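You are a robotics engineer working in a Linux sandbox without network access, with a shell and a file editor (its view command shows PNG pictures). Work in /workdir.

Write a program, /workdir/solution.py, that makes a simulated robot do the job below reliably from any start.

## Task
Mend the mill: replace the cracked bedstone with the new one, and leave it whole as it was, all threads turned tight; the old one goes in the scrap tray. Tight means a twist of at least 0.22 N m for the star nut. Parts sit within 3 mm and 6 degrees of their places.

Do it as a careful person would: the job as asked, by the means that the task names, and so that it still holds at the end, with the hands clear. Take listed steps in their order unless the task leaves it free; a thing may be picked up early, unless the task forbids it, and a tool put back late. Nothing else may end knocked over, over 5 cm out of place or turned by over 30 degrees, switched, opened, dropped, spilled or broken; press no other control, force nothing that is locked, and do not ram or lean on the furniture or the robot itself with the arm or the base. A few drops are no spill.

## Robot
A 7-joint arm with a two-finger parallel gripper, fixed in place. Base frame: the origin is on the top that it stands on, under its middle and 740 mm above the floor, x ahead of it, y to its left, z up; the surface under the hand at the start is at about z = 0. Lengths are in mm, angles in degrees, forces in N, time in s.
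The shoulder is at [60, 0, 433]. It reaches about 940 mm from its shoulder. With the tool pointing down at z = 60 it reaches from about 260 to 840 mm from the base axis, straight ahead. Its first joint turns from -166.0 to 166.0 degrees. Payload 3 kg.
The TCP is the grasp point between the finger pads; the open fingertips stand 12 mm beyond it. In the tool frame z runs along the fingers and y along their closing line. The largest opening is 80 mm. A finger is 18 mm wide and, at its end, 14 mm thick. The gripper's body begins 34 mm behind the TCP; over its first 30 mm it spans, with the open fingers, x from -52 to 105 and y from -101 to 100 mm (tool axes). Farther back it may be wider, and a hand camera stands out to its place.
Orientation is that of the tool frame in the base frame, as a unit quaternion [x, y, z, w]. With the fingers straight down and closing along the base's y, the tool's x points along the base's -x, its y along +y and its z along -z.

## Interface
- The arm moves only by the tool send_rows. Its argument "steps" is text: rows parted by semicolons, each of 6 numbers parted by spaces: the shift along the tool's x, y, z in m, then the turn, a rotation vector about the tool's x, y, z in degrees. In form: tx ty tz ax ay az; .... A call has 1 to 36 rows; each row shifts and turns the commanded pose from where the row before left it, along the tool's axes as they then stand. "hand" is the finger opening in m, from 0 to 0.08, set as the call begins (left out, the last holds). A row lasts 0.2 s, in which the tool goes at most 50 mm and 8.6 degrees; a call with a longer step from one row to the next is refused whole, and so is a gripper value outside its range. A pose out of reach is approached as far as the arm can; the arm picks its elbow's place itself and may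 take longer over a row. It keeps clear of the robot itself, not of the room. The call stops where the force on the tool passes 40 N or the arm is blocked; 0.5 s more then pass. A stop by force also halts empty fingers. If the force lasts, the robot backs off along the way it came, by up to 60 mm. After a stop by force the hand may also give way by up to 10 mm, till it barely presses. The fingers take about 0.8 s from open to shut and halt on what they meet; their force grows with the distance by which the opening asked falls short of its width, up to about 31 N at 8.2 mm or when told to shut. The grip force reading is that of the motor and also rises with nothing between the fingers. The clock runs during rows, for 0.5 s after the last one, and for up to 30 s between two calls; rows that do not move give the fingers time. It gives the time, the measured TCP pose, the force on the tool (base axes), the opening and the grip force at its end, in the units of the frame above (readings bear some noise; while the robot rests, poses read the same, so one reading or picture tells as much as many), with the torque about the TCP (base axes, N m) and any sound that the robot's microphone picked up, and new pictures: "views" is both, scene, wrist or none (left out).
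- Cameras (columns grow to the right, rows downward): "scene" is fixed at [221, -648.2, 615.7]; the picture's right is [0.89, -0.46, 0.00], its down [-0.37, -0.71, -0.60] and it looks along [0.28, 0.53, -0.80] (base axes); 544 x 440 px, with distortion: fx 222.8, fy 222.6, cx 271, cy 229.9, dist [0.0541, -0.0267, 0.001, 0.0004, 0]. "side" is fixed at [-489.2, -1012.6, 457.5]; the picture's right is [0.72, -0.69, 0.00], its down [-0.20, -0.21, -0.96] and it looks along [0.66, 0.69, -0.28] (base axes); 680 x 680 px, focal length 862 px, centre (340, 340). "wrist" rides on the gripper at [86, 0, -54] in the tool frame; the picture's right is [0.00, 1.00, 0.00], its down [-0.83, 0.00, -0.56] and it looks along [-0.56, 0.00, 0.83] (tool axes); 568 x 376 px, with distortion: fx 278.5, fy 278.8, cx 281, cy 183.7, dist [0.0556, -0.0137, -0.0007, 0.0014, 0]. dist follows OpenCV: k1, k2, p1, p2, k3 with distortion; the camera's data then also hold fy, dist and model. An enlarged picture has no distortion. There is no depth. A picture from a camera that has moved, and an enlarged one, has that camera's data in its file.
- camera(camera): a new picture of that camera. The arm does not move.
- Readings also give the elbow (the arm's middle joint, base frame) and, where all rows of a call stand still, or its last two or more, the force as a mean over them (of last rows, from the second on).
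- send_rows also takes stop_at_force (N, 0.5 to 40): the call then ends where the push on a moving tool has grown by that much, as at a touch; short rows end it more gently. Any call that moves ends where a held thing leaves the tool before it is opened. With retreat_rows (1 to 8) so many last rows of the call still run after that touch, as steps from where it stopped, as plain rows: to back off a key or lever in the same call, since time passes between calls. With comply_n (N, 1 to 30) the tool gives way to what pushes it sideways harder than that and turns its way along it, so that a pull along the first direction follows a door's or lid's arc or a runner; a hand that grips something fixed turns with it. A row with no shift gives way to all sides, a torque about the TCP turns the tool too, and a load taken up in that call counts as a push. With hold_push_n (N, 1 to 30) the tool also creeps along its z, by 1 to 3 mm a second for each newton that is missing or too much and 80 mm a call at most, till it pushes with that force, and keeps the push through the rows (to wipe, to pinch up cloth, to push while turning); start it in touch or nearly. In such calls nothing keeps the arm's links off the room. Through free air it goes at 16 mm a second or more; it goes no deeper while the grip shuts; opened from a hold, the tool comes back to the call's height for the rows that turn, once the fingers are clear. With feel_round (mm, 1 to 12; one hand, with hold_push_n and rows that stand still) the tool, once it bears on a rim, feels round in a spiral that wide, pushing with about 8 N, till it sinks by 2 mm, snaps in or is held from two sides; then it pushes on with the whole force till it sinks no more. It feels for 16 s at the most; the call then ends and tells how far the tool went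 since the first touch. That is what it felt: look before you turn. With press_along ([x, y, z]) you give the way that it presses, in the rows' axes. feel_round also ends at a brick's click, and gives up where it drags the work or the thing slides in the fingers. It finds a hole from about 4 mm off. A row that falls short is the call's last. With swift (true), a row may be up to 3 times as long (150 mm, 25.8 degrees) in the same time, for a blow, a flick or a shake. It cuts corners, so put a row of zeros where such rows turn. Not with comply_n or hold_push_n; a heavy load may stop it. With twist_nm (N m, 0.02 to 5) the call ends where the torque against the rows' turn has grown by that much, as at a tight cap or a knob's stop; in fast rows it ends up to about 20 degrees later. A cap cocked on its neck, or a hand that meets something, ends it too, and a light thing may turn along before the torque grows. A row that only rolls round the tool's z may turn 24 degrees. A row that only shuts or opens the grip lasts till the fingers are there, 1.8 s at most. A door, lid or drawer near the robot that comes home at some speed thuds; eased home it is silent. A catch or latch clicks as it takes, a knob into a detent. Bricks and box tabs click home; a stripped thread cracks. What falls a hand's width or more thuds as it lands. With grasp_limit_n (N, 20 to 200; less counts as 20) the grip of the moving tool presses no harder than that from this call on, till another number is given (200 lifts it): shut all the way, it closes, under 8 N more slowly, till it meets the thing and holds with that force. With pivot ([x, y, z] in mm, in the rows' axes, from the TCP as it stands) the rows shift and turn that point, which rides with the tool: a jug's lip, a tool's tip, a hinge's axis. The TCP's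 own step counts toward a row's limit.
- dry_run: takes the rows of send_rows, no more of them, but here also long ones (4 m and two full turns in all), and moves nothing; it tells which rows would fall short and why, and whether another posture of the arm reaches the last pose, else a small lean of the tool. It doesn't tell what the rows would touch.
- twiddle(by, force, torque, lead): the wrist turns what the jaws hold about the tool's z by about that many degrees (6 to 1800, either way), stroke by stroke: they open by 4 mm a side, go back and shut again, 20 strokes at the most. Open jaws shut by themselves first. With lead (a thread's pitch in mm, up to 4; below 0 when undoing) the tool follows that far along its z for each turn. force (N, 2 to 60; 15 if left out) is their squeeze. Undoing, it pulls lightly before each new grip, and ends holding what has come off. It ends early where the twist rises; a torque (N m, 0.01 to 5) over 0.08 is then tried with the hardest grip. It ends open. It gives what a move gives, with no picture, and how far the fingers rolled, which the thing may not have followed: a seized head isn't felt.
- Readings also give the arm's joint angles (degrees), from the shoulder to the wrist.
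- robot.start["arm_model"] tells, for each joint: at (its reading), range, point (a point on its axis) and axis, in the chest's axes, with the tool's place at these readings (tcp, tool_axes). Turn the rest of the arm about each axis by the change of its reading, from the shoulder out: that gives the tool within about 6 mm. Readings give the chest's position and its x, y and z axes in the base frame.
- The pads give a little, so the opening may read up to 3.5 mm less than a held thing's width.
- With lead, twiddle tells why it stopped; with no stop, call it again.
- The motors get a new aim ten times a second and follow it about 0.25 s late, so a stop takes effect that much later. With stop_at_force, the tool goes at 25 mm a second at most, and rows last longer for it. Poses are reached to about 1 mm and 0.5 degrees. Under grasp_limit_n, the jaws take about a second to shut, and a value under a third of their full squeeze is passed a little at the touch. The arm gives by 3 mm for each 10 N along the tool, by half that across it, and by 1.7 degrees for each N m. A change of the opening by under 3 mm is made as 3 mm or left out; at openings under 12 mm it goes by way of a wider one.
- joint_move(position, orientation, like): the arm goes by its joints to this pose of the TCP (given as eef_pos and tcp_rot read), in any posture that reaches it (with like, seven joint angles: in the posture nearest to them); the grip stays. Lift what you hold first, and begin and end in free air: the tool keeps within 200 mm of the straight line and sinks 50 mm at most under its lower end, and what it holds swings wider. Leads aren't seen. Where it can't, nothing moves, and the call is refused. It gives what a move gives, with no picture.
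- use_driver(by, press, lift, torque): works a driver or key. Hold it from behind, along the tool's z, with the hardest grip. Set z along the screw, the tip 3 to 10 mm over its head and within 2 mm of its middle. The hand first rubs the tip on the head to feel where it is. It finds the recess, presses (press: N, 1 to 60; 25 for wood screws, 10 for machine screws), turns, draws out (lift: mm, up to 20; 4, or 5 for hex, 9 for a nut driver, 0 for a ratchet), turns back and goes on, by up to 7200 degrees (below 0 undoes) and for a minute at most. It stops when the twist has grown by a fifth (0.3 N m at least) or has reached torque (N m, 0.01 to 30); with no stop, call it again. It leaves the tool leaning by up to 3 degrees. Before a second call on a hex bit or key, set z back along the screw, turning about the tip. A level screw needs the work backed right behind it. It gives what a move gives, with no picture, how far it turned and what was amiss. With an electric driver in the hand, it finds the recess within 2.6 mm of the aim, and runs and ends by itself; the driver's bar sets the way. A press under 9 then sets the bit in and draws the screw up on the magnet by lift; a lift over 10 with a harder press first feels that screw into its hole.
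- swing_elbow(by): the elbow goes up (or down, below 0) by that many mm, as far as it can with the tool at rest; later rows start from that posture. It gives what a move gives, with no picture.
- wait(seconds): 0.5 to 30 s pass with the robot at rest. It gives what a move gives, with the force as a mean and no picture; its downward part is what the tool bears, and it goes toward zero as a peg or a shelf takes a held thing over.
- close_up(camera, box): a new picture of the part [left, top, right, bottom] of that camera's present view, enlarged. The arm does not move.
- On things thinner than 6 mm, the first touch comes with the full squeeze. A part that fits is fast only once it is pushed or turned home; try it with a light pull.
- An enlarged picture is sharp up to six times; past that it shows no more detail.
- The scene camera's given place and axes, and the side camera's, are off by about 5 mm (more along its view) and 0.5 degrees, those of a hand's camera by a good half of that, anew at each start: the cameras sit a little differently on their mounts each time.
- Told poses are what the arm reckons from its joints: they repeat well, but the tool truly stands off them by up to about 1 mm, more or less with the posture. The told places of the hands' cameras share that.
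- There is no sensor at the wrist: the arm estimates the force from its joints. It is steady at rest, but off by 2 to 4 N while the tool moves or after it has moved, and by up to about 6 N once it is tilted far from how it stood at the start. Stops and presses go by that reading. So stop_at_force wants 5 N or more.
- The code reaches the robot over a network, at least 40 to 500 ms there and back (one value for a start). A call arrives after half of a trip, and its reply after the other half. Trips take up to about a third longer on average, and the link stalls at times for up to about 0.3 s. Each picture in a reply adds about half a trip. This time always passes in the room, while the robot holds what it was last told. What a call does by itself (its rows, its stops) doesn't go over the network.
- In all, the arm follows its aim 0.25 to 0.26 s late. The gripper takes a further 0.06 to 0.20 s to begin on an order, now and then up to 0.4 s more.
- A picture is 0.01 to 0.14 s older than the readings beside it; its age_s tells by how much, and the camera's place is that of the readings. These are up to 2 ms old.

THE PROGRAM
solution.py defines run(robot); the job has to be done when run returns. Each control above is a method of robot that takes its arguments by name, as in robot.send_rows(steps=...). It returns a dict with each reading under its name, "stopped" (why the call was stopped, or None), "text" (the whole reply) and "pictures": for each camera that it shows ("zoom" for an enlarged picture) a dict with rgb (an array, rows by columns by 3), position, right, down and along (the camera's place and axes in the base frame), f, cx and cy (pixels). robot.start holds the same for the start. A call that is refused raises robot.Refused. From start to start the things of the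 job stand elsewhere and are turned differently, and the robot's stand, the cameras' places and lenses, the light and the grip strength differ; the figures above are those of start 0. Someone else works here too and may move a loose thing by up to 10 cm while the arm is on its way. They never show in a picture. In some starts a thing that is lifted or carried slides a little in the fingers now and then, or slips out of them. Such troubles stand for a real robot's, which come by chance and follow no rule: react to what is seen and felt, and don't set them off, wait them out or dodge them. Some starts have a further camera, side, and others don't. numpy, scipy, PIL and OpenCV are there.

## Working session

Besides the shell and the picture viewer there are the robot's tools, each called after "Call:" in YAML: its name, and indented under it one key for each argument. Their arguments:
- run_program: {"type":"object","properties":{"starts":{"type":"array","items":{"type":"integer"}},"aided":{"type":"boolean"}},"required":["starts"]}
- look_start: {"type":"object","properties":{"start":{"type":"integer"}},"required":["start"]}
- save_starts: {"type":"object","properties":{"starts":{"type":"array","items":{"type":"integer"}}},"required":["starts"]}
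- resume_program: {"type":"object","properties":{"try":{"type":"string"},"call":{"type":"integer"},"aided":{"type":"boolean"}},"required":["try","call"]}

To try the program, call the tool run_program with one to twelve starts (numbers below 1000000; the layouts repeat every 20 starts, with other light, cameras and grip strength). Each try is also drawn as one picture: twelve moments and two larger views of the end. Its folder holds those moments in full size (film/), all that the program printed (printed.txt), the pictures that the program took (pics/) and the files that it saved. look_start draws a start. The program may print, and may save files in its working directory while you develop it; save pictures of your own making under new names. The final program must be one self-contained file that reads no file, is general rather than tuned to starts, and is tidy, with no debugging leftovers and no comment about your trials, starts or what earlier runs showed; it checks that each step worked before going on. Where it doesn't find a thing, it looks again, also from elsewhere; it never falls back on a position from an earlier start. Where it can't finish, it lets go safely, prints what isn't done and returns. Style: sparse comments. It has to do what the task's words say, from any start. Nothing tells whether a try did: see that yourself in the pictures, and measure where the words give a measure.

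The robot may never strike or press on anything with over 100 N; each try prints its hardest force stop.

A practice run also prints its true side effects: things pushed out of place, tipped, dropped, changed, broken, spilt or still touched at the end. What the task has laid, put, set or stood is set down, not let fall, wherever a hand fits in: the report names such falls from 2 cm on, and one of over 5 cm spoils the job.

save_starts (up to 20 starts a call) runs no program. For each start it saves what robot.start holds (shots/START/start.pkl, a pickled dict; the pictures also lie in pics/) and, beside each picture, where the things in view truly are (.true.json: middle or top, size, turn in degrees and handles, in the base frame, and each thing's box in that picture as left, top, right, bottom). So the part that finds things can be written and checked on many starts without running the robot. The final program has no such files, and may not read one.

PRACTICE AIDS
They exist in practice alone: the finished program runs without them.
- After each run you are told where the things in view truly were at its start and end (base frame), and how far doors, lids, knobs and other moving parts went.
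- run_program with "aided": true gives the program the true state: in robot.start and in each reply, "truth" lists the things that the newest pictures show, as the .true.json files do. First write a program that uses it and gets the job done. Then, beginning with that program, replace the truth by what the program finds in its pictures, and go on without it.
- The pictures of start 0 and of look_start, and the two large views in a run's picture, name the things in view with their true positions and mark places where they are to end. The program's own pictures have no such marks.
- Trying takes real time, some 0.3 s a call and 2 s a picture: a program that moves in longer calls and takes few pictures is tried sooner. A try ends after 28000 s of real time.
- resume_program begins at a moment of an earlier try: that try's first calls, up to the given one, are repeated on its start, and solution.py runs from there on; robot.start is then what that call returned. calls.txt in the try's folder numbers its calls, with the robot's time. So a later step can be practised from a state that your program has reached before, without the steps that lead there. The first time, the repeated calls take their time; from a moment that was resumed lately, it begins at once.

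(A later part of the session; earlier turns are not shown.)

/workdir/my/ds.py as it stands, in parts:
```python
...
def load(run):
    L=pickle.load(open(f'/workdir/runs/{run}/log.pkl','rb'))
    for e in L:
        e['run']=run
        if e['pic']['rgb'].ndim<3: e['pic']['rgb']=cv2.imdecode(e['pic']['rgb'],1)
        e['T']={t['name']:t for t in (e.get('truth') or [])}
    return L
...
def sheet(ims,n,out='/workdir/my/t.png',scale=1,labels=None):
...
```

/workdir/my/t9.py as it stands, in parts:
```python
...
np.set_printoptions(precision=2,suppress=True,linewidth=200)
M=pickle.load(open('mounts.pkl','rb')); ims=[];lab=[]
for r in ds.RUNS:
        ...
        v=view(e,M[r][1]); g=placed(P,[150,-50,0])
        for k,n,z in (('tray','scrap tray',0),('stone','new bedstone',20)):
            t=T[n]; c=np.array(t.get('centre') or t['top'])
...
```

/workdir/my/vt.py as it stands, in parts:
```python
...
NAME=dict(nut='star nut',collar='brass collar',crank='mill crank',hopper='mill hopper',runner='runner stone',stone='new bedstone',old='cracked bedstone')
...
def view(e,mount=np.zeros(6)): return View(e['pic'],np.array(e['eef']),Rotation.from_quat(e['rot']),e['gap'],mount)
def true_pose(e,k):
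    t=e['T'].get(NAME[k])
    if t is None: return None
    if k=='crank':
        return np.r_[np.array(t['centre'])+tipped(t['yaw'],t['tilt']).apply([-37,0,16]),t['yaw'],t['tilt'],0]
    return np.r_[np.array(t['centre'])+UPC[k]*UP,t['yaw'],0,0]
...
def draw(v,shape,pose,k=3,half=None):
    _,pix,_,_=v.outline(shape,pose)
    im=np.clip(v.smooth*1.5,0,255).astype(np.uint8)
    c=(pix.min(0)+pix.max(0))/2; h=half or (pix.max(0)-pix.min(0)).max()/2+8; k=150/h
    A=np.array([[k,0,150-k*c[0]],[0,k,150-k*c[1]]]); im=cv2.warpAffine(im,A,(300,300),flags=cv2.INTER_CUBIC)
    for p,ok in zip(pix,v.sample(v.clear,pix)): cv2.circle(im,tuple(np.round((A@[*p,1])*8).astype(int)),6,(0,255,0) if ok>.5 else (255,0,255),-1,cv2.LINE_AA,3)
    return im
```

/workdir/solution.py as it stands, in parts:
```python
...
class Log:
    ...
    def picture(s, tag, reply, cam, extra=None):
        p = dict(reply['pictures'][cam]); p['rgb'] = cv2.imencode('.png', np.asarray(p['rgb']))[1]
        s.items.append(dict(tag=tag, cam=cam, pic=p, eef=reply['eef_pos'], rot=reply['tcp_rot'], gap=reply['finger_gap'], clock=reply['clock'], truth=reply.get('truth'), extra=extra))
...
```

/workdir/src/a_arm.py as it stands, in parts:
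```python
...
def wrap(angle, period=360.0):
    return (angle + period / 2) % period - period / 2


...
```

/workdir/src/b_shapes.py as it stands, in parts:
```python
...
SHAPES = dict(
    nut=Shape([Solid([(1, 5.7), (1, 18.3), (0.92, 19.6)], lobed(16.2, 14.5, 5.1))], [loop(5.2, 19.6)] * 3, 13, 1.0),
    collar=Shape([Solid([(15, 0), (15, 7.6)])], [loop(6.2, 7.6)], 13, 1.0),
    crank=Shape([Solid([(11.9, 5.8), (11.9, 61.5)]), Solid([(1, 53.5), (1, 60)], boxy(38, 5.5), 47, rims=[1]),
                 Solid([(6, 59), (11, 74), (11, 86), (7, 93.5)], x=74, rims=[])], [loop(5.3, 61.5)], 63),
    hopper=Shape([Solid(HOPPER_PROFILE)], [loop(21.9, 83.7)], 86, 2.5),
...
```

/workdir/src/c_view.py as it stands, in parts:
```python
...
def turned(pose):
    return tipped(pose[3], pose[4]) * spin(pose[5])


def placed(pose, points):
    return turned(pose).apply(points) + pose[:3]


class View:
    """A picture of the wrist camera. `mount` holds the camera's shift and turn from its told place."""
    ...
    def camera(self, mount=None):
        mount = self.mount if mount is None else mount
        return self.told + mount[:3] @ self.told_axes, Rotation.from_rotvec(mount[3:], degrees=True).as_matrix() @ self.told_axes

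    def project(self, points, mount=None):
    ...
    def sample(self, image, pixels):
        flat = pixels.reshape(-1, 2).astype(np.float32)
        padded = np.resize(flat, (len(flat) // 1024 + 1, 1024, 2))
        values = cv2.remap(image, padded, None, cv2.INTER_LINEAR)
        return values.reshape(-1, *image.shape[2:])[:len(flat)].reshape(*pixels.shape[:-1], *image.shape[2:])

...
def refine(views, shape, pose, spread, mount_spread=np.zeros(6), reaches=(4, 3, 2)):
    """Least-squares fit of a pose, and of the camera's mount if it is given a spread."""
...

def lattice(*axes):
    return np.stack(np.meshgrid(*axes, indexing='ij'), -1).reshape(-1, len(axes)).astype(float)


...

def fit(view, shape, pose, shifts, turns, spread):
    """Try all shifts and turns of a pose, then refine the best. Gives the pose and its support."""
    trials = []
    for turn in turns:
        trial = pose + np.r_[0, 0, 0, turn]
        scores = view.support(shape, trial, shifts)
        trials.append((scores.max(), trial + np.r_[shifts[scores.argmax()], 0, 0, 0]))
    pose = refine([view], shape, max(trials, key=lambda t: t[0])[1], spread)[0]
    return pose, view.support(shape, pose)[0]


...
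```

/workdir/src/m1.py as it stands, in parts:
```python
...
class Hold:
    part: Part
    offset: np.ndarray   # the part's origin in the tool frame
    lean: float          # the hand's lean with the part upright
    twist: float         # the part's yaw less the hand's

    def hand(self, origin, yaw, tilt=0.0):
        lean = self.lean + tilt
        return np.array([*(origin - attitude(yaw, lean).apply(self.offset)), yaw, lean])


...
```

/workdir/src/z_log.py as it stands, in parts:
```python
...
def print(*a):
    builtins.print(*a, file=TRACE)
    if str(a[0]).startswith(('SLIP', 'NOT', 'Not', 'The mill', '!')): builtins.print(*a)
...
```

```bash
cd /workdir && cat my/e9.py | tail -40; cat runs/016_start14/printed.txt | cut -c1-400 | head -40; sed -n 1,60p runs/015_start8/trace.txt | cut -c1-200
```

```text
def show(a, tag):
    t = a.reply['text']
    print(tag, a.reply['clock'], np.round(a.position - a.aim[:3], 1), a.reply['joint angles'], a.reply['elbow'], a.reply['stopped'], '|', t.split('chest axes')[-1][55:400].replace('\n', ' | '), '|', t.split('clock')[0][:300])
def run(robot):
    a = Arm(robot)
    a.move([350, 108, 400, 0, 0]); show(a, 'a')
    a.move([350, 108, 279, 0, 0]); show(a, 'b')
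    a.reply = robot.swing_elbow(by=-90); show(a, 'down')
    a.move([400, 108, 279, 0, 0], [250, 80, 279, 0, 0], pause=2); show(a, 'short')
    a.move([400, 108, 279, 0, 0], pause=2); show(a, 'back')
    a.move([600, -200, 279, -60, 0], [900, -300, 279, -60, 0], pause=2); show(a, 'far')
    a.move([600, -200, 279, -60, 0], pause=2); show(a, 'back')
    for pose in ([600, -200, 300, -60, 0], [350, 108, 300, 0, 0], [350, 108, 300, -90, 45], [350, 108, 300, 130, 0]):
        az = bearing(np.array(pose[:2]) - FIRST_AXIS)
        a.reply = robot.joint_move(position=pose[:3], orientation=attitude(*pose[3:]).as_quat().tolist(), like=[az, 0, 0, 140, 0, 40, az - pose[3]])
        a.aim = np.array(pose, float); show(a, 'joint')
        a.move(raised(pose, -60), pause=1); show(a, '  then')
        a.move(pose)
    print(robot.dry_run(steps=as_text(a.path([[250, 80, 279, 0, 0]], 400, 45)))['text'])
    print(robot.start['arm_model'])
  2 go [500.0, 158.0, 420.0, 0.0, 20.0] e [-0.1, -0.1, -0.3] F [-1.0, -2.2, 0.9] Tz -0.02 gap 80.0 
  4 go [700.0, 98.0, 420.0, -30.0, 20.0] e [-0.3, 0.1, 0.0] F [-1.9, -0.2, -0.3] Tz -0.07 gap 80.0 
  7 go [650.0, -62.0, 420.0, -30.0, 20.0] e [-0.4, -0.5, -0.4] F [0.4, -0.7, -0.7] Tz -0.05 gap 80.0 
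  9 go [450.0, -62.0, 420.0, -30.0, 20.0] e [-0.4, 0.4, -0.1] F [0.0, -0.2, -0.8] Tz -0.03 gap 80.0 
  12 go [500.0, 158.0, 250.0, -60.0, 0.0] e [-0.8, 0.3, 0.2] F [0.9, -0.3, 0.8] Tz -0.05 gap 80.0 
  15 go [500.0, 158.0, 250.0, 30.0, 0.0] e [0.0, 0.1, 0.4] F [0.6, -0.4, 1.9] Tz 0.02 gap 80.0 
  19 go [500.0, 158.0, 250.0, 120.0, 0.0] e [-0.5, 0.0, -0.2] F [-1.8, -1.2, 0.9] Tz -0.04 gap 80.0 
  24 go [500.0, 158.0, 200.0, -60.0, 0.0] e [-0.4, -0.1, -0.5] F [0.8, -2.4, 0.0] Tz 0.13 gap 60.0 
  26 go [500.0, 158.0, 167.0, -60.0, 0.0] e [-0.1, -0.3, 0.3] F [-0.7, -2.6, 1.8] Tz 0.18 gap 60.0 
  28 go [500.0, 158.0, 167.0, -60.0, 0.0] e [-0.3, -0.1, -0.3] F [-0.7, -2.0, 1.9] Tz 0.17 gap 50.0 
  29 go [500.0, 158.0, 167.0, -60.0, 0.0] e [-0.3, -0.1, -0.3] F [-0.7, -2.0, 1.8] Tz 0.2 gap 50.0 
  30 jaws [500.0, 158.0, 167.0, -60.0, 0.0] e [-0.1, 0.0, -0.3] F [-0.1, -1.7, 1.9] Tz 0.14 gap 35.5 
  33 go [500.0, 158.0, 168.0, 180.0, 0.0] e [-0.4, 0.2, -0.5] F [2.0, 0.2, -6.8] Tz -0.01 gap 36.0 
  35 go [500.0, 158.0, 168.0, 180.0, 0.0] e [-0.3, 0.2, -0.5] F [-0.7, -1.8, 2.0] Tz 0.03 gap 50.0 
  38 go [500.0, 158.0, 168.0, -60.0, 0.0] e [-0.6, -0.4, -0.2] F [-0.5, 0.3, 1.0] Tz 0.11 gap 50.0 
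  40 jaws [500.0, 158.0, 168.0, -60.0, 0.0] e [-0.2, 0.0, -0.1] F [0.5, 0.1, 0.6] Tz 0.13 gap 36.0 
  42 go [500.0, 158.0, 169.0, 180.0, 0.0] e [-0.5, 0.2, -0.3] F [2.0, -2.1, -3.7] Tz -0.08 gap 36.0 
  44 go [500.0, 158.0, 169.0, 180.0, 0.0] e [-0.5, 0.3, -0.3] F [-0.4, -1.4, -0.2] Tz -0.03 gap 50.0 
  47 go [500.0, 158.0, 169.0, -60.0, 0.0] e [-0.6, -0.2, 0.0] F [1.0, -1.1, 1.1] Tz 0.1 gap 50.0 
  48 jaws [500.0, 158.0, 169.0, -60.0, 0.0] e [-0.3, 0.2, 0.1] F [0.4, -1.0, 2.3] Tz 0.05 gap 35.5 
  51 go [500.0, 158.0, 170.0, 180.0, 0.0] e [-0.2, 0.2, 0.4] F [-0.1, -0.1, 1.7] Tz -0.11 gap 35.5 
  52 go [500.0, 158.0, 170.0, 180.0, 0.0] e [-0.2, 0.2, 0.3] F [-0.2, 0.2, 1.7] Tz -0.17 gap 50.5 
  55 go [500.0, 158.0, 170.0, -60.0, 0.0] e [0.3, -0.7, 0.5] F [-0.6, -2.2, 0.9] Tz 0.0 gap 50.5 
  57 jaws [500.0, 158.0, 170.0, -60.0, 0.0] e [-0.1, 0.0, 0.4] F [0.4, -0.8, 0.3] Tz 0.04 gap 35.5 
  59 go [500.0, 158.0, 171.0, 180.0, 0.0] e [-0.3, 0.3, 0.4] F [1.2, -1.3, 1.2] Tz 0.1 gap 35.5 
  61 go [500.0, 158.0, 171.0, 180.0, 0.0] e [-0.4, 0.3, 0.4] F [1.2, -1.2, 0.6] Tz 0.09 gap 49.5 
  64 go [500.0, 158.0, 171.0, -60.0, 0.0] e [0.0, -0.5, 0.4] F [0.2, -0.9, 0.4] Tz 0.04 gap 49.5 
  65 jaws [500.0, 158.0, 171.0, -60.0, 0.0] e [0.0, -0.2, 0.4] F [-0.6, -0.8, 0.3] Tz 0.01 gap 35.5 
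  68 go [500.0, 158.0, 172.0, 180.0, 0.0] e [-0.6, 0.2, 0.7] F [0.4, -0.2, -0.6] Tz 0.02 gap 35.5 
  69 go [500.0, 158.0, 172.0, 180.0, 0.0] e [-0.6, 0.2, 0.7] F [0.4, -0.4, -0.6] Tz 0.05 gap 49.5 
  72 go [500.0, 158.0, 172.0, -60.0, 0.0] e [-0.7, -0.2, 0.6] F [-1.2, 0.0, 0.1] Tz 0.1 gap 49.5 
  74 jaws [500.0, 158.0, 172.0, -60.0, 0.0] e [-0.1, 0.0, 0.8] F [1.0, 0.4, 1.8] Tz 0.08 gap 35.5 
  76 go [500.0, 158.0, 173.0, 180.0, 0.0] e [-0.3, 0.1, 0.4] F [0.4, -1.9, 0.6] Tz -0.02 gap 35.5 
  78 go [500.0, 158.0, 173.0, 180.0, 0.0] e [-0.3, 0.1, 0.4] F [0.4, -1.7, 0.4] Tz 0.01 gap 50.5 
  81 go [500.0, 158.0, 173.0, -60.0, 0.0] e [-0.4, -0.1, 0.2] F [0.9, -1.4, 0.8] Tz -0.01 gap 50.5 
  82 jaws [500.0, 158.0, 173.0, -60.0, 0.0] e [0.0, -0.2, 0.3] F [-0.9, -0.8, 0.8] Tz 0.01 gap 35.5 
  85 go [500.0, 158.0, 174.0, 180.0, 0.0] e [-0.5, 0.2, 0.5] F [0.8, -1.2, -0.5] Tz 0.04 gap 35.5 
  86 go [500.0, 158.0, 174.0, 180.0, 0.0] e [-0.5, 0.2, 0.4] F [1.1, -1.3, -0.8] Tz 0.05 gap 49.5 
  90 go [500.0, 158.0, 174.0, -60.0, 0.0] e [-0.2, 0.0, 0.4] F [-1.2, -1.7, 0.7] Tz -0.03 gap 49.5 
  91 jaws [500.0, 158.0, 174.0, -60.0, 0.0] e [0.2, -0.6, 0.6] F [2.9, -2.5, 1.5] Tz 0.01 gap 35.5 
  94 go [500.0, 158.0, 175.0, 180.0, 0.0] e [-1.2, 0.3, 0.3] F [-3.6, -2.4, 0.5] Tz -0.02 gap 35.5 
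  96 go [500.0, 158.0, 175.0, 180.0, 0.0] e [-0.2, -0.4, 0.4] F [-0.1, -1.5, 0.3] Tz 0.01 gap 49.5 
  98 go [500.0, 158.0, 175.0, -60.0, 0.0] e [-0.4, 0.0, 1.4] F [1.1, -0.3, 2.7] Tz 0.02 gap 49.5 
  100 jaws [500.0, 158.0, 175.0, -60.0, 0.0] e [-0.1, 0.1, 0.9] F [-0.4, -0.4, 2.0] Tz 0.04 gap 35.5 
  103 go [500.0, 158.0, 176.0, 180.0, 0.0] e [-0.3, 0.2, 0.9] F [-1.3, -2.9, 1.4] Tz -0.05 gap 35.5 
  104 go [500.0, 158.0, 176.0, 180.0, 0.0] e [-0.3, 0.2, 0.9] F [0.0, -2.1, 0.8] Tz -0.05 gap 50.5 
  107 go [500.0, 158.0, 176.0, -60.0, 0.0] e [-0.4, -0.7, 1.0] F [-1.2, -0.4, 1.5] Tz 0.03 gap 50.5 
  109 jaws [500.0, 158.0, 176.0, -60.0, 0.0] e [-0.2, 0.1, 1.4] F [-0.8, 0.1, 1.8] Tz 0.05 gap 35.5 
  111 go [500.0, 158.0, 177.0, 180.0, 0.0] e [-0.5, 0.1, 1.0] F [0.9, 0.1, 2.0] Tz 0.03 gap 35.5 
  130 twiddle [499.5, 158.5, 182.6, 249.6, 0.0] e [0.0, 0.0, 0.0] F [-0.4, 0.7, -0.6] Tz -0.08 gap 35.8 it has come off its thread and is still held
it has come off its thread and is still held
  131 go [499.5, 158.5, 182.6, 249.6, 0.0] e [0.0, 0.0, -0.1] F [-0.5, 0.7, -0.5] Tz -0.06 gap 35.5 
  132 go [499.5, 158.5, 205.0, 249.6, 0.0] e [-0.3, -0.5, -0.2] F [0.7, -1.3, 0.7] Tz -0.12 gap 35.5 
  133 go [499.5, 158.5, 205.0, 249.6, 0.0] e [-0.2, -0.4, 0.0] F [0.8, -1.2, 0.9] Tz -0.1 gap 35.5 
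HOLD lifted star nut [0.1 0.7 1. ] twist 0.4 tilt 0 True
PARK star nut [490. -32.   0.] -16.8
  143 go [490.0, -32.0, 83.0, -45.0, 0.0] e [1.1, -0.6, 0.2] F [-0.2, -0.9, 0.8] Tz 0.11 gap 35.5 
  144 go [490.0, -32.0, 83.0, -45.0, 0.0] e [0.8, -0.4, 0.1] F [-0.4, -0.2, 1.4] Tz 0.08 gap 35.5 
HOLD over table star nut [-0.5 -0.4  1.1] twist 1.0 tilt 0 True
  145 go [490.0, -32.0, 25.0, -45.0, 0.0] e [1.2, -0.3, 0.6] F [-1.1, 0.8, 1.2] Tz 0.07 gap 35.5 
```

```bash
cd /workdir && ls runs/016_start14; cut -c1-420 runs/016_start14/*.txt | grep -v "^ *[0-9]* go" | head -30; grep -h "FEEL" runs/015*/trace.txt | cut -c1-330 | head -8; grep -h -A3 "twiddle" runs/015_start8/trace.txt | tail -5 | cut -c1-250; grep -h "^SEAT \|^DOWN" runs/015*/trace.txt | sort | awk '{k=$1" "$2" "$3; a[k]=a[k]" "$NF} END{for(k in a) print k, a[k]}'
```

```text
calls.txt
film
film.png
pics
printed.txt
solution.py
trace.txt
1 1.2 s send_rows
2 2.5 s send_rows
3 4.6 s swing_elbow
4 6.1 s send_rows
5 7.9 s send_rows
6 11.8 s send_rows
7 14.9 s send_rows
8 18.3 s joint_move
9 19.4 s send_rows
10 20.4 s send_rows
11 22.5 s joint_move
12 23.6 s send_rows
13 24.6 s send_rows
14 26.7 s joint_move
15 27.8 s send_rows
16 28.8 s send_rows
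17 33.5 s joint_move
18 34.7 s send_rows
19 35.6 s send_rows
20 35.7 s dry_run
a 1.2 [-0.3  0.2  0.1] [24.6, -43.1, -4.0, 161.9, -3.3, 61.1, 23.3] [-79.0, -70.0, 720.0] None |  | 
b 2.5 [-0.6 -0.1 -0.4] [24.0, -26.5, -4.6, 171.4, -3.5, 35.2, 22.8] [0.9, -33.1, 753.0] None |  | 
down 4.6 [-0.2  0.5  0.2] [74.4, -49.4, -65.6, 166.8, -56.7, 55.8, 59.9] [74.1, -230.0, 664.0] None |  | 
short 6.1 [61.3 11.8 -0.2] [66.3, -59.3, -62.6, 173.7, -59.6, 62.2, 60.1] [26.0, -261.1, 627.0] None | 1.0]] | 
back 7.9 [61.1 12.1 -0.2] [96.9, -43.2, -83.7, 147.7, -56.3, 54.8, 56.4] [167.2, -197.9, 670.0] None |  | 
far 11.8 [-72.9  57.1  -0.2] [149.8, -76.3, -128.4, 27.2, -49.8, 86.2, 50.9] [368.2, -105.0, 457.9] None | 1.0]] | 
back 14.9 [-73.1  56.6  -0.8] [79.6, -34.3, -97.0, 136.0, -47.0, 50.0, 75.9] [106.9, -198.1, 688.0] None |  | 
joint 18.3 [-0.1  0.4 -0.1] [-13.0, 14.2, -7.5, 120.7, 2.2, 45.1, 38.5] [211.0, -46.1, 718.8] None |  | 
  then 19.4 [ 0.2 -0.5 -0.7] [-13.6, 20.7, -6.8, 121.7, 4.2, 37.8, 36.9] [240.9, -53.9, 700.2] None |  | 
joint 22.5 [-0.8  0.  -0.6] [18.7, -30.8, 2.2, 170.7, 1.5, 39.8, 19.5] [-26.8, -26.0, 746.8] None |  | 
FEEL topped in row 3: it sank and bears again, or is held from two sides; the commanded pose is now the measured one stopped in row 3: it sank and bears again, or is held from two sides; the commanded pose is now the measured one
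FEEL topped in row 3: it sank and bears again, or is held from two sides; the commanded pose is now the measured one stopped in row 3: it sank and bears again, or is held from two sides; the commanded pose is now the measured one
FEEL 1.0]] None
FEEL 1.0]] None
FEEL 1.0]] None
FEEL topped in row 3: it sank and bears again, or is held from two sides; the commanded pose is now the measured one stopped in row 3: it sank and bears again, or is held from two sides; the commanded pose is now the measured one
FEEL 1.0]] None
FEEL topped in row 3: it sank and bears again, or is held from two sides; the commanded pose is now the measured one stopped in row 3: it sank and bears again, or is held from two sides; the commanded pose is now the measured one
--
  586 twiddle [500.4, 158.9, 166.2, 45.2, -0.1] e [0.0, 0.0, 0.0] F [1.1, -3.0, 1.9] Tz 0.02 gap 55.0 the twist at the wrist rose to the torque asked for
the twist at the wrist rose to the torque asked for
474.0
  588 go [500.4, 158.9, 260.0, 45.2, -0.1] e [-0.6, -0.5, -0.1] F [-0.1, -1.3, 1.3] Tz -0.07 gap 55.0 
SEAT mill hopper  -0.1 -0.2 -0.7 -1.2 43.9 44.7 46.4 49.1
SEAT new bedstone  -0.1 -0.1 -0.4 -0.7 0.9 10.6
DOWN runner stone  -0.2 -0.9 -1.0 -1.3 0.7 1.0 1.8
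DOWN cracked bedstone  -0.6 -0.9 -1.2 -2.3 -2.4 2.5
DOWN star nut  -0.2 0.6 0.7 0.7 1.3 1.4 1.8
DOWN brass collar  -0.3 -0.4 -0.4 -0.5 -0.6 -0.7 1.0
SEAT runner stone  -0.5 -0.7 -1.8 0.2 0.9 63.0
SEAT mill crank  -0.4 -0.5 -0.5 0.2 38.6 41.4 74.0 75.0
DOWN mill crank  -0.1 -0.8 -0.9 -1.0 0.1 0.3 0.3
SEAT star nut  -0.3 -0.9 0.0 0.1
SEAT brass collar  0.8 0.9 1.1 1.5 1.9
DOWN mill hopper  -0.1 -0.3 -0.4 0.1 0.5 0.7 0.8
```

```bash
cd /workdir && for r in 015_start8 015_start11 015_start13 015_start17; do grep -B1 -A3 "^SEAT mill hopper\|^SEAT mill crank" runs/$r/trace.txt | cut -c1-170 | grep -v "^--" | head -24; echo; done | head -60
```

```text
  384 go [502.0, 158.0, 136.2, 0.0, 0.0] e [-0.9, 0.6, 0.0] F [-0.9, -1.3, 0.3] Tz 0.1 gap 53.2 stopped in row 4: the force on the tool changed by as much as was aske
SEAT mill hopper -0.2
  385 go [502.0, 158.0, 136.2, 0.0, 0.0] e [-0.9, 0.5, 0.0] F [-0.7, -1.1, -0.2] Tz 0.1 gap 53.2 
  387 jaws [502.0, 158.0, 136.2, 0.0, 0.0] e [-0.8, 0.5, 0.0] F [-0.7, -1.4, -0.1] Tz 0.1 gap 77.2 
  388 go [502.0, 158.0, 225.0, 0.0, 0.0] e [-1.2, -0.1, 0.3] F [1.1, 0.0, -0.2] Tz -0.06 gap 77.2 
  417 go [498.4, 158.0, 147.5, 0.0, -1.5] e [-0.2, 0.2, 0.0] F [1.2, -1.5, 1.9] Tz 0.11 gap 22.5 stopped in row 3: the force on the tool changed by as much as was aske
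SEAT mill crank -0.5
  418 go [498.4, 158.0, 147.5, 0.0, -1.5] e [-0.2, 0.2, 0.0] F [1.1, -1.6, 1.8] Tz 0.13 gap 22.5 
  420 jaws [498.4, 158.0, 147.5, 0.0, -1.5] e [-0.2, 0.2, 0.0] F [0.1, -1.3, 1.7] Tz 0.15 gap 46.5 
  421 go [498.4, 158.0, 225.0, 0.0, -1.5] e [-0.8, 0.0, -0.2] F [-1.0, -1.5, 1.4] Tz -0.12 gap 46.5 

  394 go [350.0, 208.0, 135.9, 0.0, 0.0] e [0.1, 0.5, 0.0] F [0.5, 0.9, -2.4] Tz 0.15 gap 53.0 stopped in row 4: the force on the tool changed by as much as was aske
SEAT mill hopper -0.1
  395 go [350.0, 208.0, 135.9, 0.0, 0.0] e [-0.8, 0.7, 0.4] F [1.0, 1.6, -1.5] Tz 0.12 gap 53.0 
  397 jaws [350.0, 208.0, 135.9, 0.0, 0.0] e [-0.8, 0.7, 0.4] F [1.0, 1.5, -0.6] Tz 0.15 gap 78.1 
  398 go [350.0, 208.0, 225.0, 0.0, 0.0] e [-1.0, 1.1, 0.3] F [0.9, 1.0, -0.3] Tz 0.07 gap 78.1 
  425 go [347.7, 208.0, 148.5, 0.0, -0.5] e [-0.3, 0.4, 0.0] F [0.8, 0.7, -1.6] Tz 0.21 gap 22.6 stopped in row 3: the force on the tool changed by as much as was aske
SEAT mill crank -0.4
  426 go [347.7, 208.0, 148.5, 0.0, -0.5] e [-0.3, 0.4, 0.1] F [1.0, 0.9, -1.8] Tz 0.19 gap 22.6 
  427 jaws [347.7, 208.0, 148.5, 0.0, -0.5] e [-1.4, 0.4, 0.1] F [0.2, 1.0, 0.4] Tz 0.16 gap 46.5 
  429 go [347.7, 208.0, 225.0, 0.0, -0.5] e [-1.3, 0.8, -0.3] F [0.6, 1.4, 0.5] Tz -0.04 gap 46.5 

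  361 go [171.0, 324.0, 135.3, 45.0, 0.0] e [0.4, -0.9, 0.0] F [-0.2, -0.3, 0.1] Tz -0.06 gap 53.5 stopped in row 4: the force on the tool changed by as much as was aske
SEAT mill hopper -0.7
  362 go [171.0, 324.0, 135.3, 45.0, 0.0] e [0.5, -1.0, 0.2] F [-0.1, -0.2, 0.1] Tz -0.06 gap 53.5 
  364 jaws [171.0, 324.0, 135.3, 45.0, 0.0] e [0.8, -1.9, -0.3] F [-0.2, 0.2, 0.9] Tz -0.12 gap 77.3 
  365 go [171.0, 324.0, 225.0, 45.0, 0.0] e [0.3, -2.0, 0.0] F [0.3, -0.5, -0.7] Tz 0.06 gap 77.3 
  391 go [170.6, 323.6, 148.2, 45.0, -0.5] e [0.2, -0.6, 0.0] F [1.2, 0.1, -1.2] Tz -0.07 gap 22.8 stopped in row 3: the force on the tool changed by as much as was aske
SEAT mill crank 0.2
  392 go [170.6, 323.6, 148.2, 45.0, -0.5] e [0.1, -0.8, 0.5] F [-0.6, 2.4, -1.6] Tz -0.03 gap 22.8 
  394 jaws [170.6, 323.6, 148.2, 45.0, -0.5] e [0.5, -1.8, 0.4] F [1.1, 0.5, 0.8] Tz 0.06 gap 46.5 
  396 go [170.6, 323.6, 225.0, 45.0, -0.5] e [0.8, -1.8, 0.4] F [0.0, -0.6, 1.1] Tz -0.06 gap 46.5 

  436 go [430.0, -65.0, 134.8, -45.0, 0.0] e [0.1, 1.1, 0.0] F [-1.8, 1.3, 1.0] Tz 0.33 gap 53.3 stopped in row 4: the force on the tool changed by as much as was aske
SEAT mill hopper -1.2
  437 go [430.0, -65.0, 134.8, -45.0, 0.0] e [0.2, 1.2, 0.0] F [-1.8, 1.3, 0.8] Tz 0.32 gap 53.3 
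  439 jaws [430.0, -65.0, 134.8, -45.0, 0.0] e [0.2, 1.2, 0.0] F [-1.8, 1.2, 1.6] Tz 0.32 gap 77.2 
  441 go [430.0, -65.0, 225.0, -45.0, 0.0] e [0.0, 0.5, 0.2] F [-1.1, 1.4, 0.0] Tz 0.19 gap 77.2 
  472 go [428.8, -63.8, 146.8, -45.0, -3.5] e [-0.5, 0.4, 0.0] F [-1.4, -1.0, -2.0] Tz 0.18 gap 22.7 stopped in row 3: the force on the tool changed by as much as was ask
SEAT mill crank -0.5
  473 go [428.8, -63.8, 146.8, -45.0, -3.5] e [-0.5, 0.4, -0.2] F [-1.1, -0.5, -1.1] Tz 0.22 gap 22.7 
  475 jaws [428.8, -63.8, 146.8, -45.0, -3.5] e [-0.3, 0.8, -0.2] F [-1.1, 0.4, 0.0] Tz 0.19 gap 46.6 
  477 go [428.8, -63.8, 225.0, -45.0, -3.5] e [0.1, 0.9, -0.1] F [-0.9, 0.5, 1.0] Tz 0.19 gap 46.6 
```

```bash
cd /workdir && cat > my/t15.py <<'E'
from vt import *
import time
np.set_printoptions(precision=2,suppress=True,linewidth=200)
M=pickle.load(open('mounts.pkl','rb')); SYM=dict(nut=60,collar=0,hopper=0,runner=180,stone=90,crank=360,old=90)
SEAT=dict(nut=167,collar=159,crank=148,hopper=136,runner=92.5,stone=74.5,old=74.5)
def on_mill(v,k,P):
    sh=SHAPES[k]; p=np.r_[P[:2],SEAT[k],P[3],0,0]
    top=168+sh.origin[2]-SEAT[k]
    return fit(v,sh,p,lattice([0],[0],np.arange(-3,top,1.5)),lattice(np.arange(0,SYM[k] or 1,3),[0],[0]),[.7,.7,3,3*(SYM[k]>0),0,0])
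res={}
ORD=['nut','collar','crank','hopper','runner','old']; ORD2=['stone','runner','hopper','crank','collar','nut']
for r in ds.RUNS:
    if r.endswith('14'): continue
    L=ds.load(r); P=M[r][0]
    for e in L:
        for k,n in NAME.items():
            if e['tag'] in('on mill '+n,'seated '+n) or (k=='nut' and e['tag'] in('mill','done')):
                tp=true_pose(e,k)
                if tp is None or np.linalg.norm(tp[:2]-P[:2])>3: continue
                v=view(e,M[r][1]); t=time.time(); q,s=on_mill(v,k,P)
                res.setdefault(k,[]).append([q[2]-tp[2],wrap(q[3]-tp[3],SYM[k]) if SYM[k] else 0,s,time.time()-t])
                o=ORD if 'on mill' in e['tag'] else ORD2[::-1]
                if k in o and o.index(k)>0:
                    k2=o[o.index(k)-1]; res.setdefault('absent '+k2,[]).append([0,0,on_mill(v,k2,P)[1],0])
for k,a in sorted(res.items()):
    a=np.array(a); print(f'{k:14}',len(a),'mean',a[:,:2].mean(0),'max',np.abs(a[:,:2]).max(0),'support',a[:,2].min().round(2),a[:,2].max().round(2),'t',a[:,3].mean().round(1))
E
cd my && python t15.py; python t9.py 2>&1 | cut -c1-170
```

```text
absent collar  11 mean [0. 0.] max [0. 0.] support 0.23 0.34 t 0.0
absent crank   12 mean [0. 0.] max [0. 0.] support 0.03 0.24 t 0.0
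absent hopper  12 mean [0. 0.] max [0. 0.] support 0.22 0.3 t 0.0
absent nut     12 mean [0. 0.] max [0. 0.] support -0.01 0.08 t 0.0
absent runner  12 mean [0. 0.] max [0. 0.] support 0.61 0.8 t 0.0
collar         12 mean [3.9 0. ] max [52.17  0.  ] support 0.13 0.71 t 0.0
crank          11 mean [ 1.84 -0.27] max [3.46 1.07] support 0.54 0.67 t 0.5
hopper         12 mean [-0.63  0.  ] max [0.96 0.  ] support 0.83 0.86 t 0.0
nut            29 mean [1.57 0.35] max [2.31 1.34] support 0.56 0.68 t 0.1
old            7 mean [ 4.48 -1.34] max [7.21 4.88] support 0.72 0.79 t 0.1
runner         12 mean [-1.11  0.06] max [2.04 0.52] support 0.74 0.83 t 0.2
stone          5 mean [ 1.52 -0.95] max [3.2 1.5] support 0.76 0.82 t 0.1
013_start12 t:2.8/0/0.87 s:0.7/0/0.77 t:1.8/-0/0.90 s:1.0/1/0.82 t:1.1/0/0.92 s:0.6/4/0.86 t:0.7/-0/0.89 s:0.4/4/0.82 crank [54.33 35.  ]
015_start0 t:1.7/0/0.86 s:0.3/-6/0.77 t:1.1/-0/0.90 s:0.8/-5/0.84 t:1.2/0/0.93 s:0.6/-1/0.85 t:1.4/-0/0.92 s:0.4/-1/0.80
015_start3 t:2.3/-0/0.87 s:0.7/-3/0.81 t:0.8/0/0.89 s:0.8/-1/0.86 t:1.3/0/0.92 s:0.9/1/0.74 t:1.2/-0/0.89 s:0.8/4/0.51 crank [54.33 35.  ]
015_start5 t:2.8/1/0.88 s:0.9/-4/0.75 t:0.7/0/0.91 s:0.5/-1/0.83 t:0.7/0/0.93 s:0.7/-2/0.85 t:1.0/0/0.92 s:1.0/-1/0.78 crank [54.33 35.  ]
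015_start8 t:1.8/0/0.81 s:0.5/0/0.74 t:2.3/0/0.90 s:0.6/5/0.82 t:1.5/0/0.93 s:0.6/-2/0.84 t:3.0/-0/0.80 s:0.3/-13/0.75 crank [54.33 35.  ]
015_start11 t:2.7/-1/0.86 s:0.6/-1/0.79 t:2.8/0/0.88 s:0.6/-1/0.85 t:1.1/0/0.92 s:0.3/-1/0.84 t:0.6/-0/0.90 s:0.7/3/0.50 crank [54.33 35.  ]
015_start13 t:1.2/1/0.75 s:0.5/1/0.73 t:0.6/0/0.93 s:0.9/-7/0.80 t:1.5/0/0.92 s:0.8/-0/0.85 t:0.8/0/0.89 s:0.6/2/0.79 crank [54.33 35.  ]
015_start14 t:0.3/0/0.86 s:1.7/1/0.75 t:0.5/0/0.88 s:1.7/4/0.84 t:1.7/0/0.90 s:1.4/-2/0.81 t:0.7/1/0.87 s:1.9/1/0.77 crank [54.33 35.  ]
015_start17 t:2.5/-0/0.88 s:1.2/-0/0.76 t:1.6/-0/0.91 s:1.0/3/0.86 t:1.6/0/0.93 s:0.7/-1/0.83 t:0.9/-0/0.90 s:1.0/1/0.80 crank [54.33 35.  ]
```

```bash
cd /workdir && cat > my/t16.py <<'E'
exec(open('t15.py').read().split('res={}')[0])
ims=[];lab=[]
for r in ds.RUNS:
    if r.endswith('14'): continue
    L=ds.load(r); P=M[r][0]
    for e in L:
        for k in ('collar','nut'):
          n=NAME[k]
          if (e['tag'] in('on mill '+n,'seated '+n) or k=='nut' and e['tag']=='done') and (tp:=true_pose(e,k)) is not None:
            v=view(e,M[r][1]); q,s=on_mill(v,k,P); ims.append(draw(v,SHAPES[k],q,half=55)); lab.append(f'{r[9:]} {q[2]:.1f}/{tp[2]:.1f} {s:.2f}')
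ds.sheet(ims[:18],6,labels=lab)
E
cd my && python t16.py
```

```text
(no output)
```

View /workdir/my/t.png

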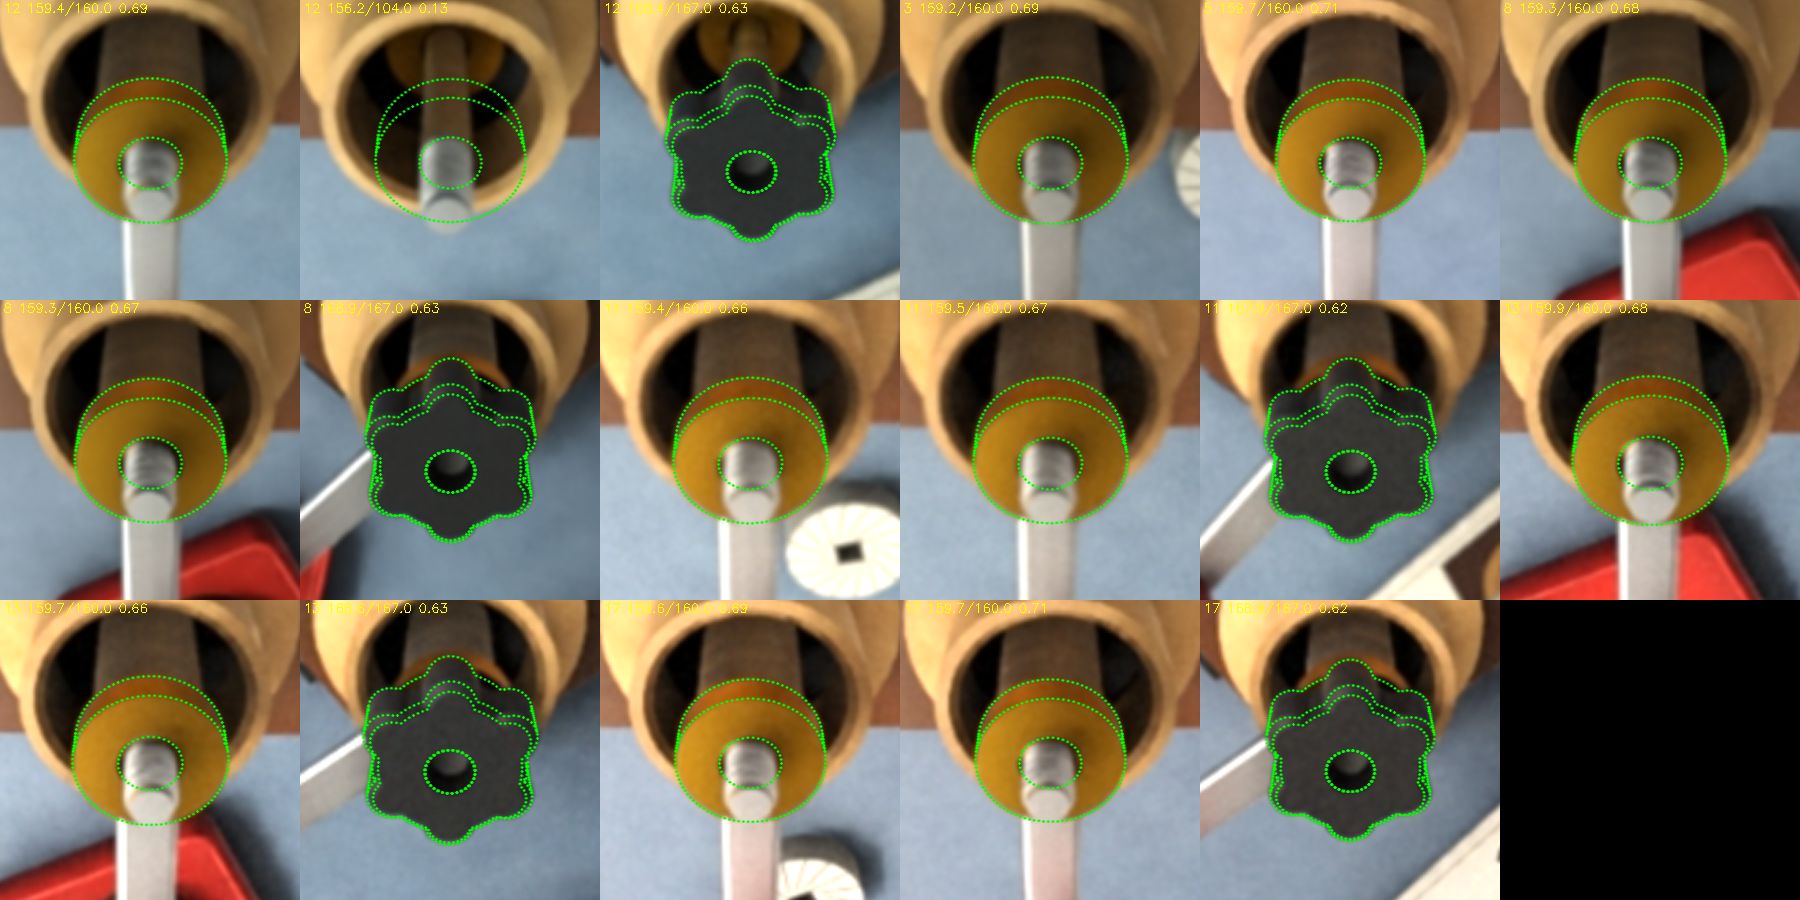

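```bash
cd /workdir && cp src/a_arm.py my/a_arm_old.py && cat > src/a_arm.py <<'E'
"""Replaces the mill's cracked bedstone, guided by the wrist camera and by touch."""
from contextlib import suppress
from dataclasses import dataclass, replace

import cv2
import numpy as np
from scipy.optimize import least_squares
from scipy.spatial.transform import Rotation

FIRST_AXIS = np.array([60.0, 0.0])
UP = np.array([0.0, 0.0, 1.0])
STILL = [0.0] * 6


class Trouble(Exception):
    pass


class Slipped(Trouble):
    pass


def spin(degrees):
    return Rotation.from_euler('z', degrees, degrees=True)


def tipped(yaw, tilt):
    return spin(yaw) * Rotation.from_euler('y', tilt, degrees=True)


def heading(degrees):
    return np.array([np.cos(np.radians(degrees)), np.sin(np.radians(degrees))])


def bearing(vector):
    return float(np.degrees(np.arctan2(vector[1], vector[0])))


def wrap(angle, period=360.0):
    return (angle + period / 2) % period - period / 2


def lattice(*axes):
    return np.stack(np.meshgrid(*axes, indexing='ij'), -1).reshape(-1, len(axes)).astype(float)


def span(half, step):
    return step * np.arange(-round(half / step), round(half / step) + 1)


# A hand pose is [x, y, z, yaw, lean]. At yaw 0 the wrist camera is on the -x side;
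# a positive lean tips the hand's body toward the yaw and lifts the camera.
def attitude(yaw, lean):
    return tipped(yaw, lean) * Rotation.from_quat([0, 1, 0, 0])


def azimuth(place):
    return bearing(place[:2] - FIRST_AXIS)


def radius(place):
    return np.linalg.norm(place[:2] - FIRST_AXIS)


def easy_yaw(place, yaw, period=360.0):
    """The equivalent yaw nearest to the middle of the wrist's range at that place."""
    middle = azimuth(place) + 45
    return middle + wrap(yaw - middle, period)


def raised(pose, by):
    return np.array([*pose[:2], pose[2] + by, *pose[3:]], float)


def at_height(pose, z):
    return raised(pose, z - pose[2])


def within_reach(pose):
    return np.array([*(FIRST_AXIS + np.clip(radius(pose), 300, 690) * heading(azimuth(pose))), *pose[2:]])


def rows_between(a, b, step, turn):
    d = b - a
    count = int(np.ceil(max(np.linalg.norm(d[:3]) / step, np.hypot(d[3], d[4]) / turn) - 1e-4))
    poses = np.linspace(a, b, count + 1)
    rows = []
    for p, q in zip(poses, poses[1:]):
        back = attitude(*p[3:]).inv()
        rows.append([*back.apply(q[:3] - p[:3]) / 1000, *(back * attitude(*q[3:])).as_rotvec(degrees=True)])
    return rows


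def as_text(rows):
    return '; '.join(' '.join(f'{value:.7f}' for value in row) for row in rows)


class Arm:
    """Moves by absolute poses. `aim` follows the commanded pose, from which the robot's rows start."""

    def __init__(self, robot):
        self.robot = robot
        self.reply = robot.start
        self.resync()

    @property
    def position(self):
        return np.array(self.reply['eef_pos'], float)

    @property
    def rotation(self):
        return Rotation.from_quat(self.reply['tcp_rot'])

    @property
    def gap(self):
        return self.reply['finger_gap']

    def resync(self):
        axes = self.rotation.as_matrix()
        by_joints = azimuth(self.position) - self.reply['joint angles'][6]
        yaw = by_joints + wrap(bearing(axes[:, 1]) - 90 - by_joints)
        self.aim = np.array([*self.position, yaw, np.degrees(np.arcsin(axes[2, 0]))])
        straighten = (self.rotation.inv() * attitude(*self.aim[3:])).as_rotvec(degrees=True)
        count = int(np.linalg.norm(straighten) / 8) + 1
        self.owed = [[0, 0, 0, *straighten / count]] * count

    def path(self, poses, step, turn):
        stops = [self.aim, *(np.asarray(pose, float) for pose in poses)]
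        return self.owed + [row for a, b in zip(stops, stops[1:]) for row in rows_between(a, b, step, turn)]

    def reaches(self, *poses):
        try:
            return 'fall short' not in self.robot.dry_run(steps=as_text(self.path(poses, 400, 45) + [STILL]))['text']
        except self.robot.Refused:
            return False

    def move(self, *poses, step=40.0, turn=8.0, pause=0, **options):
        """Goes through the poses. False if a touch or a slip stopped the arm."""
        rows = self.path(poses, step, turn) + [STILL] * pause or [STILL]
        for first in range(0, len(rows), 36):
            self.reply = self.robot.send_rows(steps=as_text(rows[first:first + 36]), **options)
            if self.reply['stopped']:
                break
        began, goal = self.aim, np.array(poses[-1] if poses else self.aim, float)
        way = goal - began
        if not self.reply['stopped']:
            self.aim, self.owed = goal, []
        elif 'on the row' in self.reply['stopped'] and len(poses) == 1 and np.abs(way[:3]).max() > 3 * np.abs(way[3:]).max():
            self.aim, self.owed = began + way * ((self.position - began[:3]) @ way[:3]) / (way[:3] @ way[:3]), []
        else:
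            self.resync()
        return not self.reply['stopped']

    def is_at(self, pose, within):
        askew = (self.rotation.inv() * attitude(*pose[3:])).magnitude()
        return np.linalg.norm(self.position - pose[:3]) < within and np.degrees(askew) < 0.7 * within

    def go(self, *poses, within=3.0, **options):
        """Goes through free air and makes sure of arriving. False if the arm was stopped."""
        goal = np.asarray(poses[-1], float)
        for attempt in range(3):
            if not self.move(*poses, **options):
                return False
            if self.is_at(goal, within if attempt == 0 else 3.0):
                return True
            self.resync()
            self.lift_elbow()
            poses = [goal]
        raise Trouble('the arm does not reach where it has to go')

    def lower(self, pose, beyond=0.0, force=8.0):
        """Feels its way down to a pose, slowly at the end. Gives the height left over."""
        if self.aim[2] > pose[2] + 8:
            for _ in range(2):
                if self.move(raised(pose, 6), stop_at_force=force):
                    break
            else:
                return self.position[2] - pose[2]
        self.move(raised(pose, -beyond), step=2.5, stop_at_force=force)
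        return self.position[2] - pose[2]

    def press(self, *poses, **options):
        down = self.rotation.inv().apply(-UP).tolist()
        self.move(*poses, turn=2.0, pause=3, hold_push_n=10, press_along=down, **options)
        self.resync()

    def jaws(self, opening):
        self.move(pause=3, hand=min(opening, 80) / 1000)

    def lift_elbow(self):
        if abs(self.reply['joint angles'][2]) > 15:
            with suppress(self.robot.Refused):
                self.reply = self.robot.swing_elbow(by=150)

    def twiddle(self, **options):
        self.reply = self.robot.twiddle(**options)
        self.resync()
        return self.reply['stopped'] or ''
E
python - <<'E'
s=open('/workdir/src/c_view.py').read()
a=s.index("def lattice("); b=s.index("def fit(")
s=s[:a]+s[b:]
open('/workdir/src/c_view.py','w').write(s)
E
cat > src/d_job.py <<'E'


@dataclass(frozen=True, eq=False)
class Thing:
    """`seat` and `rest` are the heights of its grip point, the origin of its shape, on the mill and on the table."""
    name: str
    shape: Shape
    symmetry: float   # the least turn that looks the same; 0 if it is round
    discs: tuple      # what it takes up on the table: (offset along its yaw, radius, height)
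    seat: float = 0.0
    rest: float = 0.0
    width: float = 0.0
    lean: float = 0.0
    rest_tilt: float = 0.0

    @property
    def depth(self):
        return self.shape.origin[2]

    @property
    def opening(self):
        return min(self.width + 24, 80)


NUT = Thing('star nut', SHAPES['nut'], 60, ((0, 20, 20),), 176.5, 13, 35.7)
COLLAR = Thing('collar', SHAPES['collar'], 0, ((0, 15, 8),), 160, 13, 29.3)
CRANK = Thing('crank', SHAPES['crank'], 360, ((-25, 18, 30), (0, 20, 65), (35, 16, 50), (75, 18, 40)), 148, 54.3, 22.4, rest_tilt=35)
HOPPER = Thing('hopper', SHAPES['hopper'], 0, ((0, 40, 84),), 136, 86, 53.6)
# The spindle is too long for an upright hand to reach the stones.
RUNNER = Thing('runner stone', SHAPES['runner'], 180, ((0, 28, 18),), 92.5, 20, 55.5, lean=45)
OLD_STONE = Thing('cracked bedstone', SHAPES['old'], 90, ((0, 28, 18),), 74.5, 20, 55.5, lean=45)
NEW_STONE = replace(OLD_STONE, name='new bedstone', shape=SHAPES['stone'])
TRAY = Thing('scrap tray', SHAPES['tray'], 90, ((0, 82, 27),))
STACK = (NUT, COLLAR, CRANK, HOPPER, RUNNER)

SPINDLE_TOP = 168.0
NUT_HOME = 167.5
PITCH = 1.5
STROKE = 240
TIGHT = 0.35
TRAY_FLOOR = 4.0
HOVER = 225.0
OVERVIEW = 420.0
SURE = 0.5


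@dataclass
class Hold:
    part: Thing
    offset: np.ndarray   # the part's origin in the tool frame
    lean: float          # the hand's lean with the part upright
    twist: float         # the part's yaw less the hand's

    def hand(self, origin, yaw, tilt=0.0):
        lean = self.lean + tilt
        return np.array([*(origin[:3] - attitude(yaw, lean).apply(self.offset)), yaw, lean])

    def pose(self, arm):
        return np.array([*(arm.position + arm.rotation.apply(self.offset)), arm.aim[3], arm.aim[4] - self.lean, self.twist])


def hand_points(opening):
    points = [(x, s * (opening / 2 + out), z) for x in (-9, 9) for s in (-1, 1) for out, z in ((0, 12), (14, 12), (28, -20))]
    points += [(s * x, y, z) for s in (-1, 1) for x, z in ((20, -34), (26, -70), (30, -100)) for y in np.linspace(-101, 101, 9)]
    points += [(x, y, z) for y in (-16, 16) for x, z in ((-52, -42), (-52, -80), (75, -61), (97, -47), (110, -67))]
    points += [(*(r * heading(a)), z) for r, z in ((50, -130), (70, -175), (110, -230)) for a in range(0, 360, 30)]
    return np.array(points, float)


def room(pose, opening, discs):
    """The least distance of the hand from upright discs (x, y, radius, height)."""
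    points = attitude(*pose[3:]).apply(hand_points(opening)) + pose[:3]
    beside = np.linalg.norm(points[:, None, :2] - discs[:, :2], axis=2) - discs[:, 2]
    return np.maximum(beside, points[:, 2:] - discs[:, 3]).min()


def footprint(thing, place):
    return [(*(place[:2] + along * heading(place[3])), r, h) for along, r, h in thing.discs]


class Job:
    def __init__(self, robot):
        self.robot = robot
        self.arm = Arm(robot)
        self.mount = np.zeros(6)
        self.mill = None
        self.overviews = []
        self.places = {}
        self.hold = None
        self.first_sight = None

    # The room. The mill's frame has x along the crank and y toward the leaflet behind the mill.
    def at(self, x, y, z):
        return placed(self.mill, [x, y, z])

    def mounted(self, place):
        return np.linalg.norm(place[:2] - self.mill[:2]) < 6

    def obstacles(self, but=None, mill=True):
        discs = [(0, 0, 230, 110), (*FIRST_AXIS, 130, 500)]
        discs += [(*self.at(x, y, 0)[:2], 300, h) for x in range(-300, 401, 100) for y, h in ((420, 100), (470, 270))]
        if mill:
            discs += [(*self.mill[:2], 42, 180)] + [(*self.at(x, y, 0)[:2], 45, 50) for x in (-30, 30) for y in (-30, 30)]
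        for thing, place in self.places.items():
            if thing is not but and not self.mounted(place):
                discs += footprint(thing, place)
        return np.array(discs, float)

    def bare(self, points):
        """For each point, whether an overview shows bare table there."""
        pixels = [(view, view.project(points)) for view in self.overviews]
        return np.any([view.sample(view.clear * (1 - view.foreign), p) > 0.5 for view, p in pixels], 0)

    # Moving.
    def route(self, pose):
        arm = self.arm
        z = max(HOVER, SPINDLE_TOP + 27 + self.hold.part.depth) if self.hold else HOVER
        first, last = (within_reach(at_height(p, max(z, p[2]))) for p in (arm.aim, np.asarray(pose, float)))
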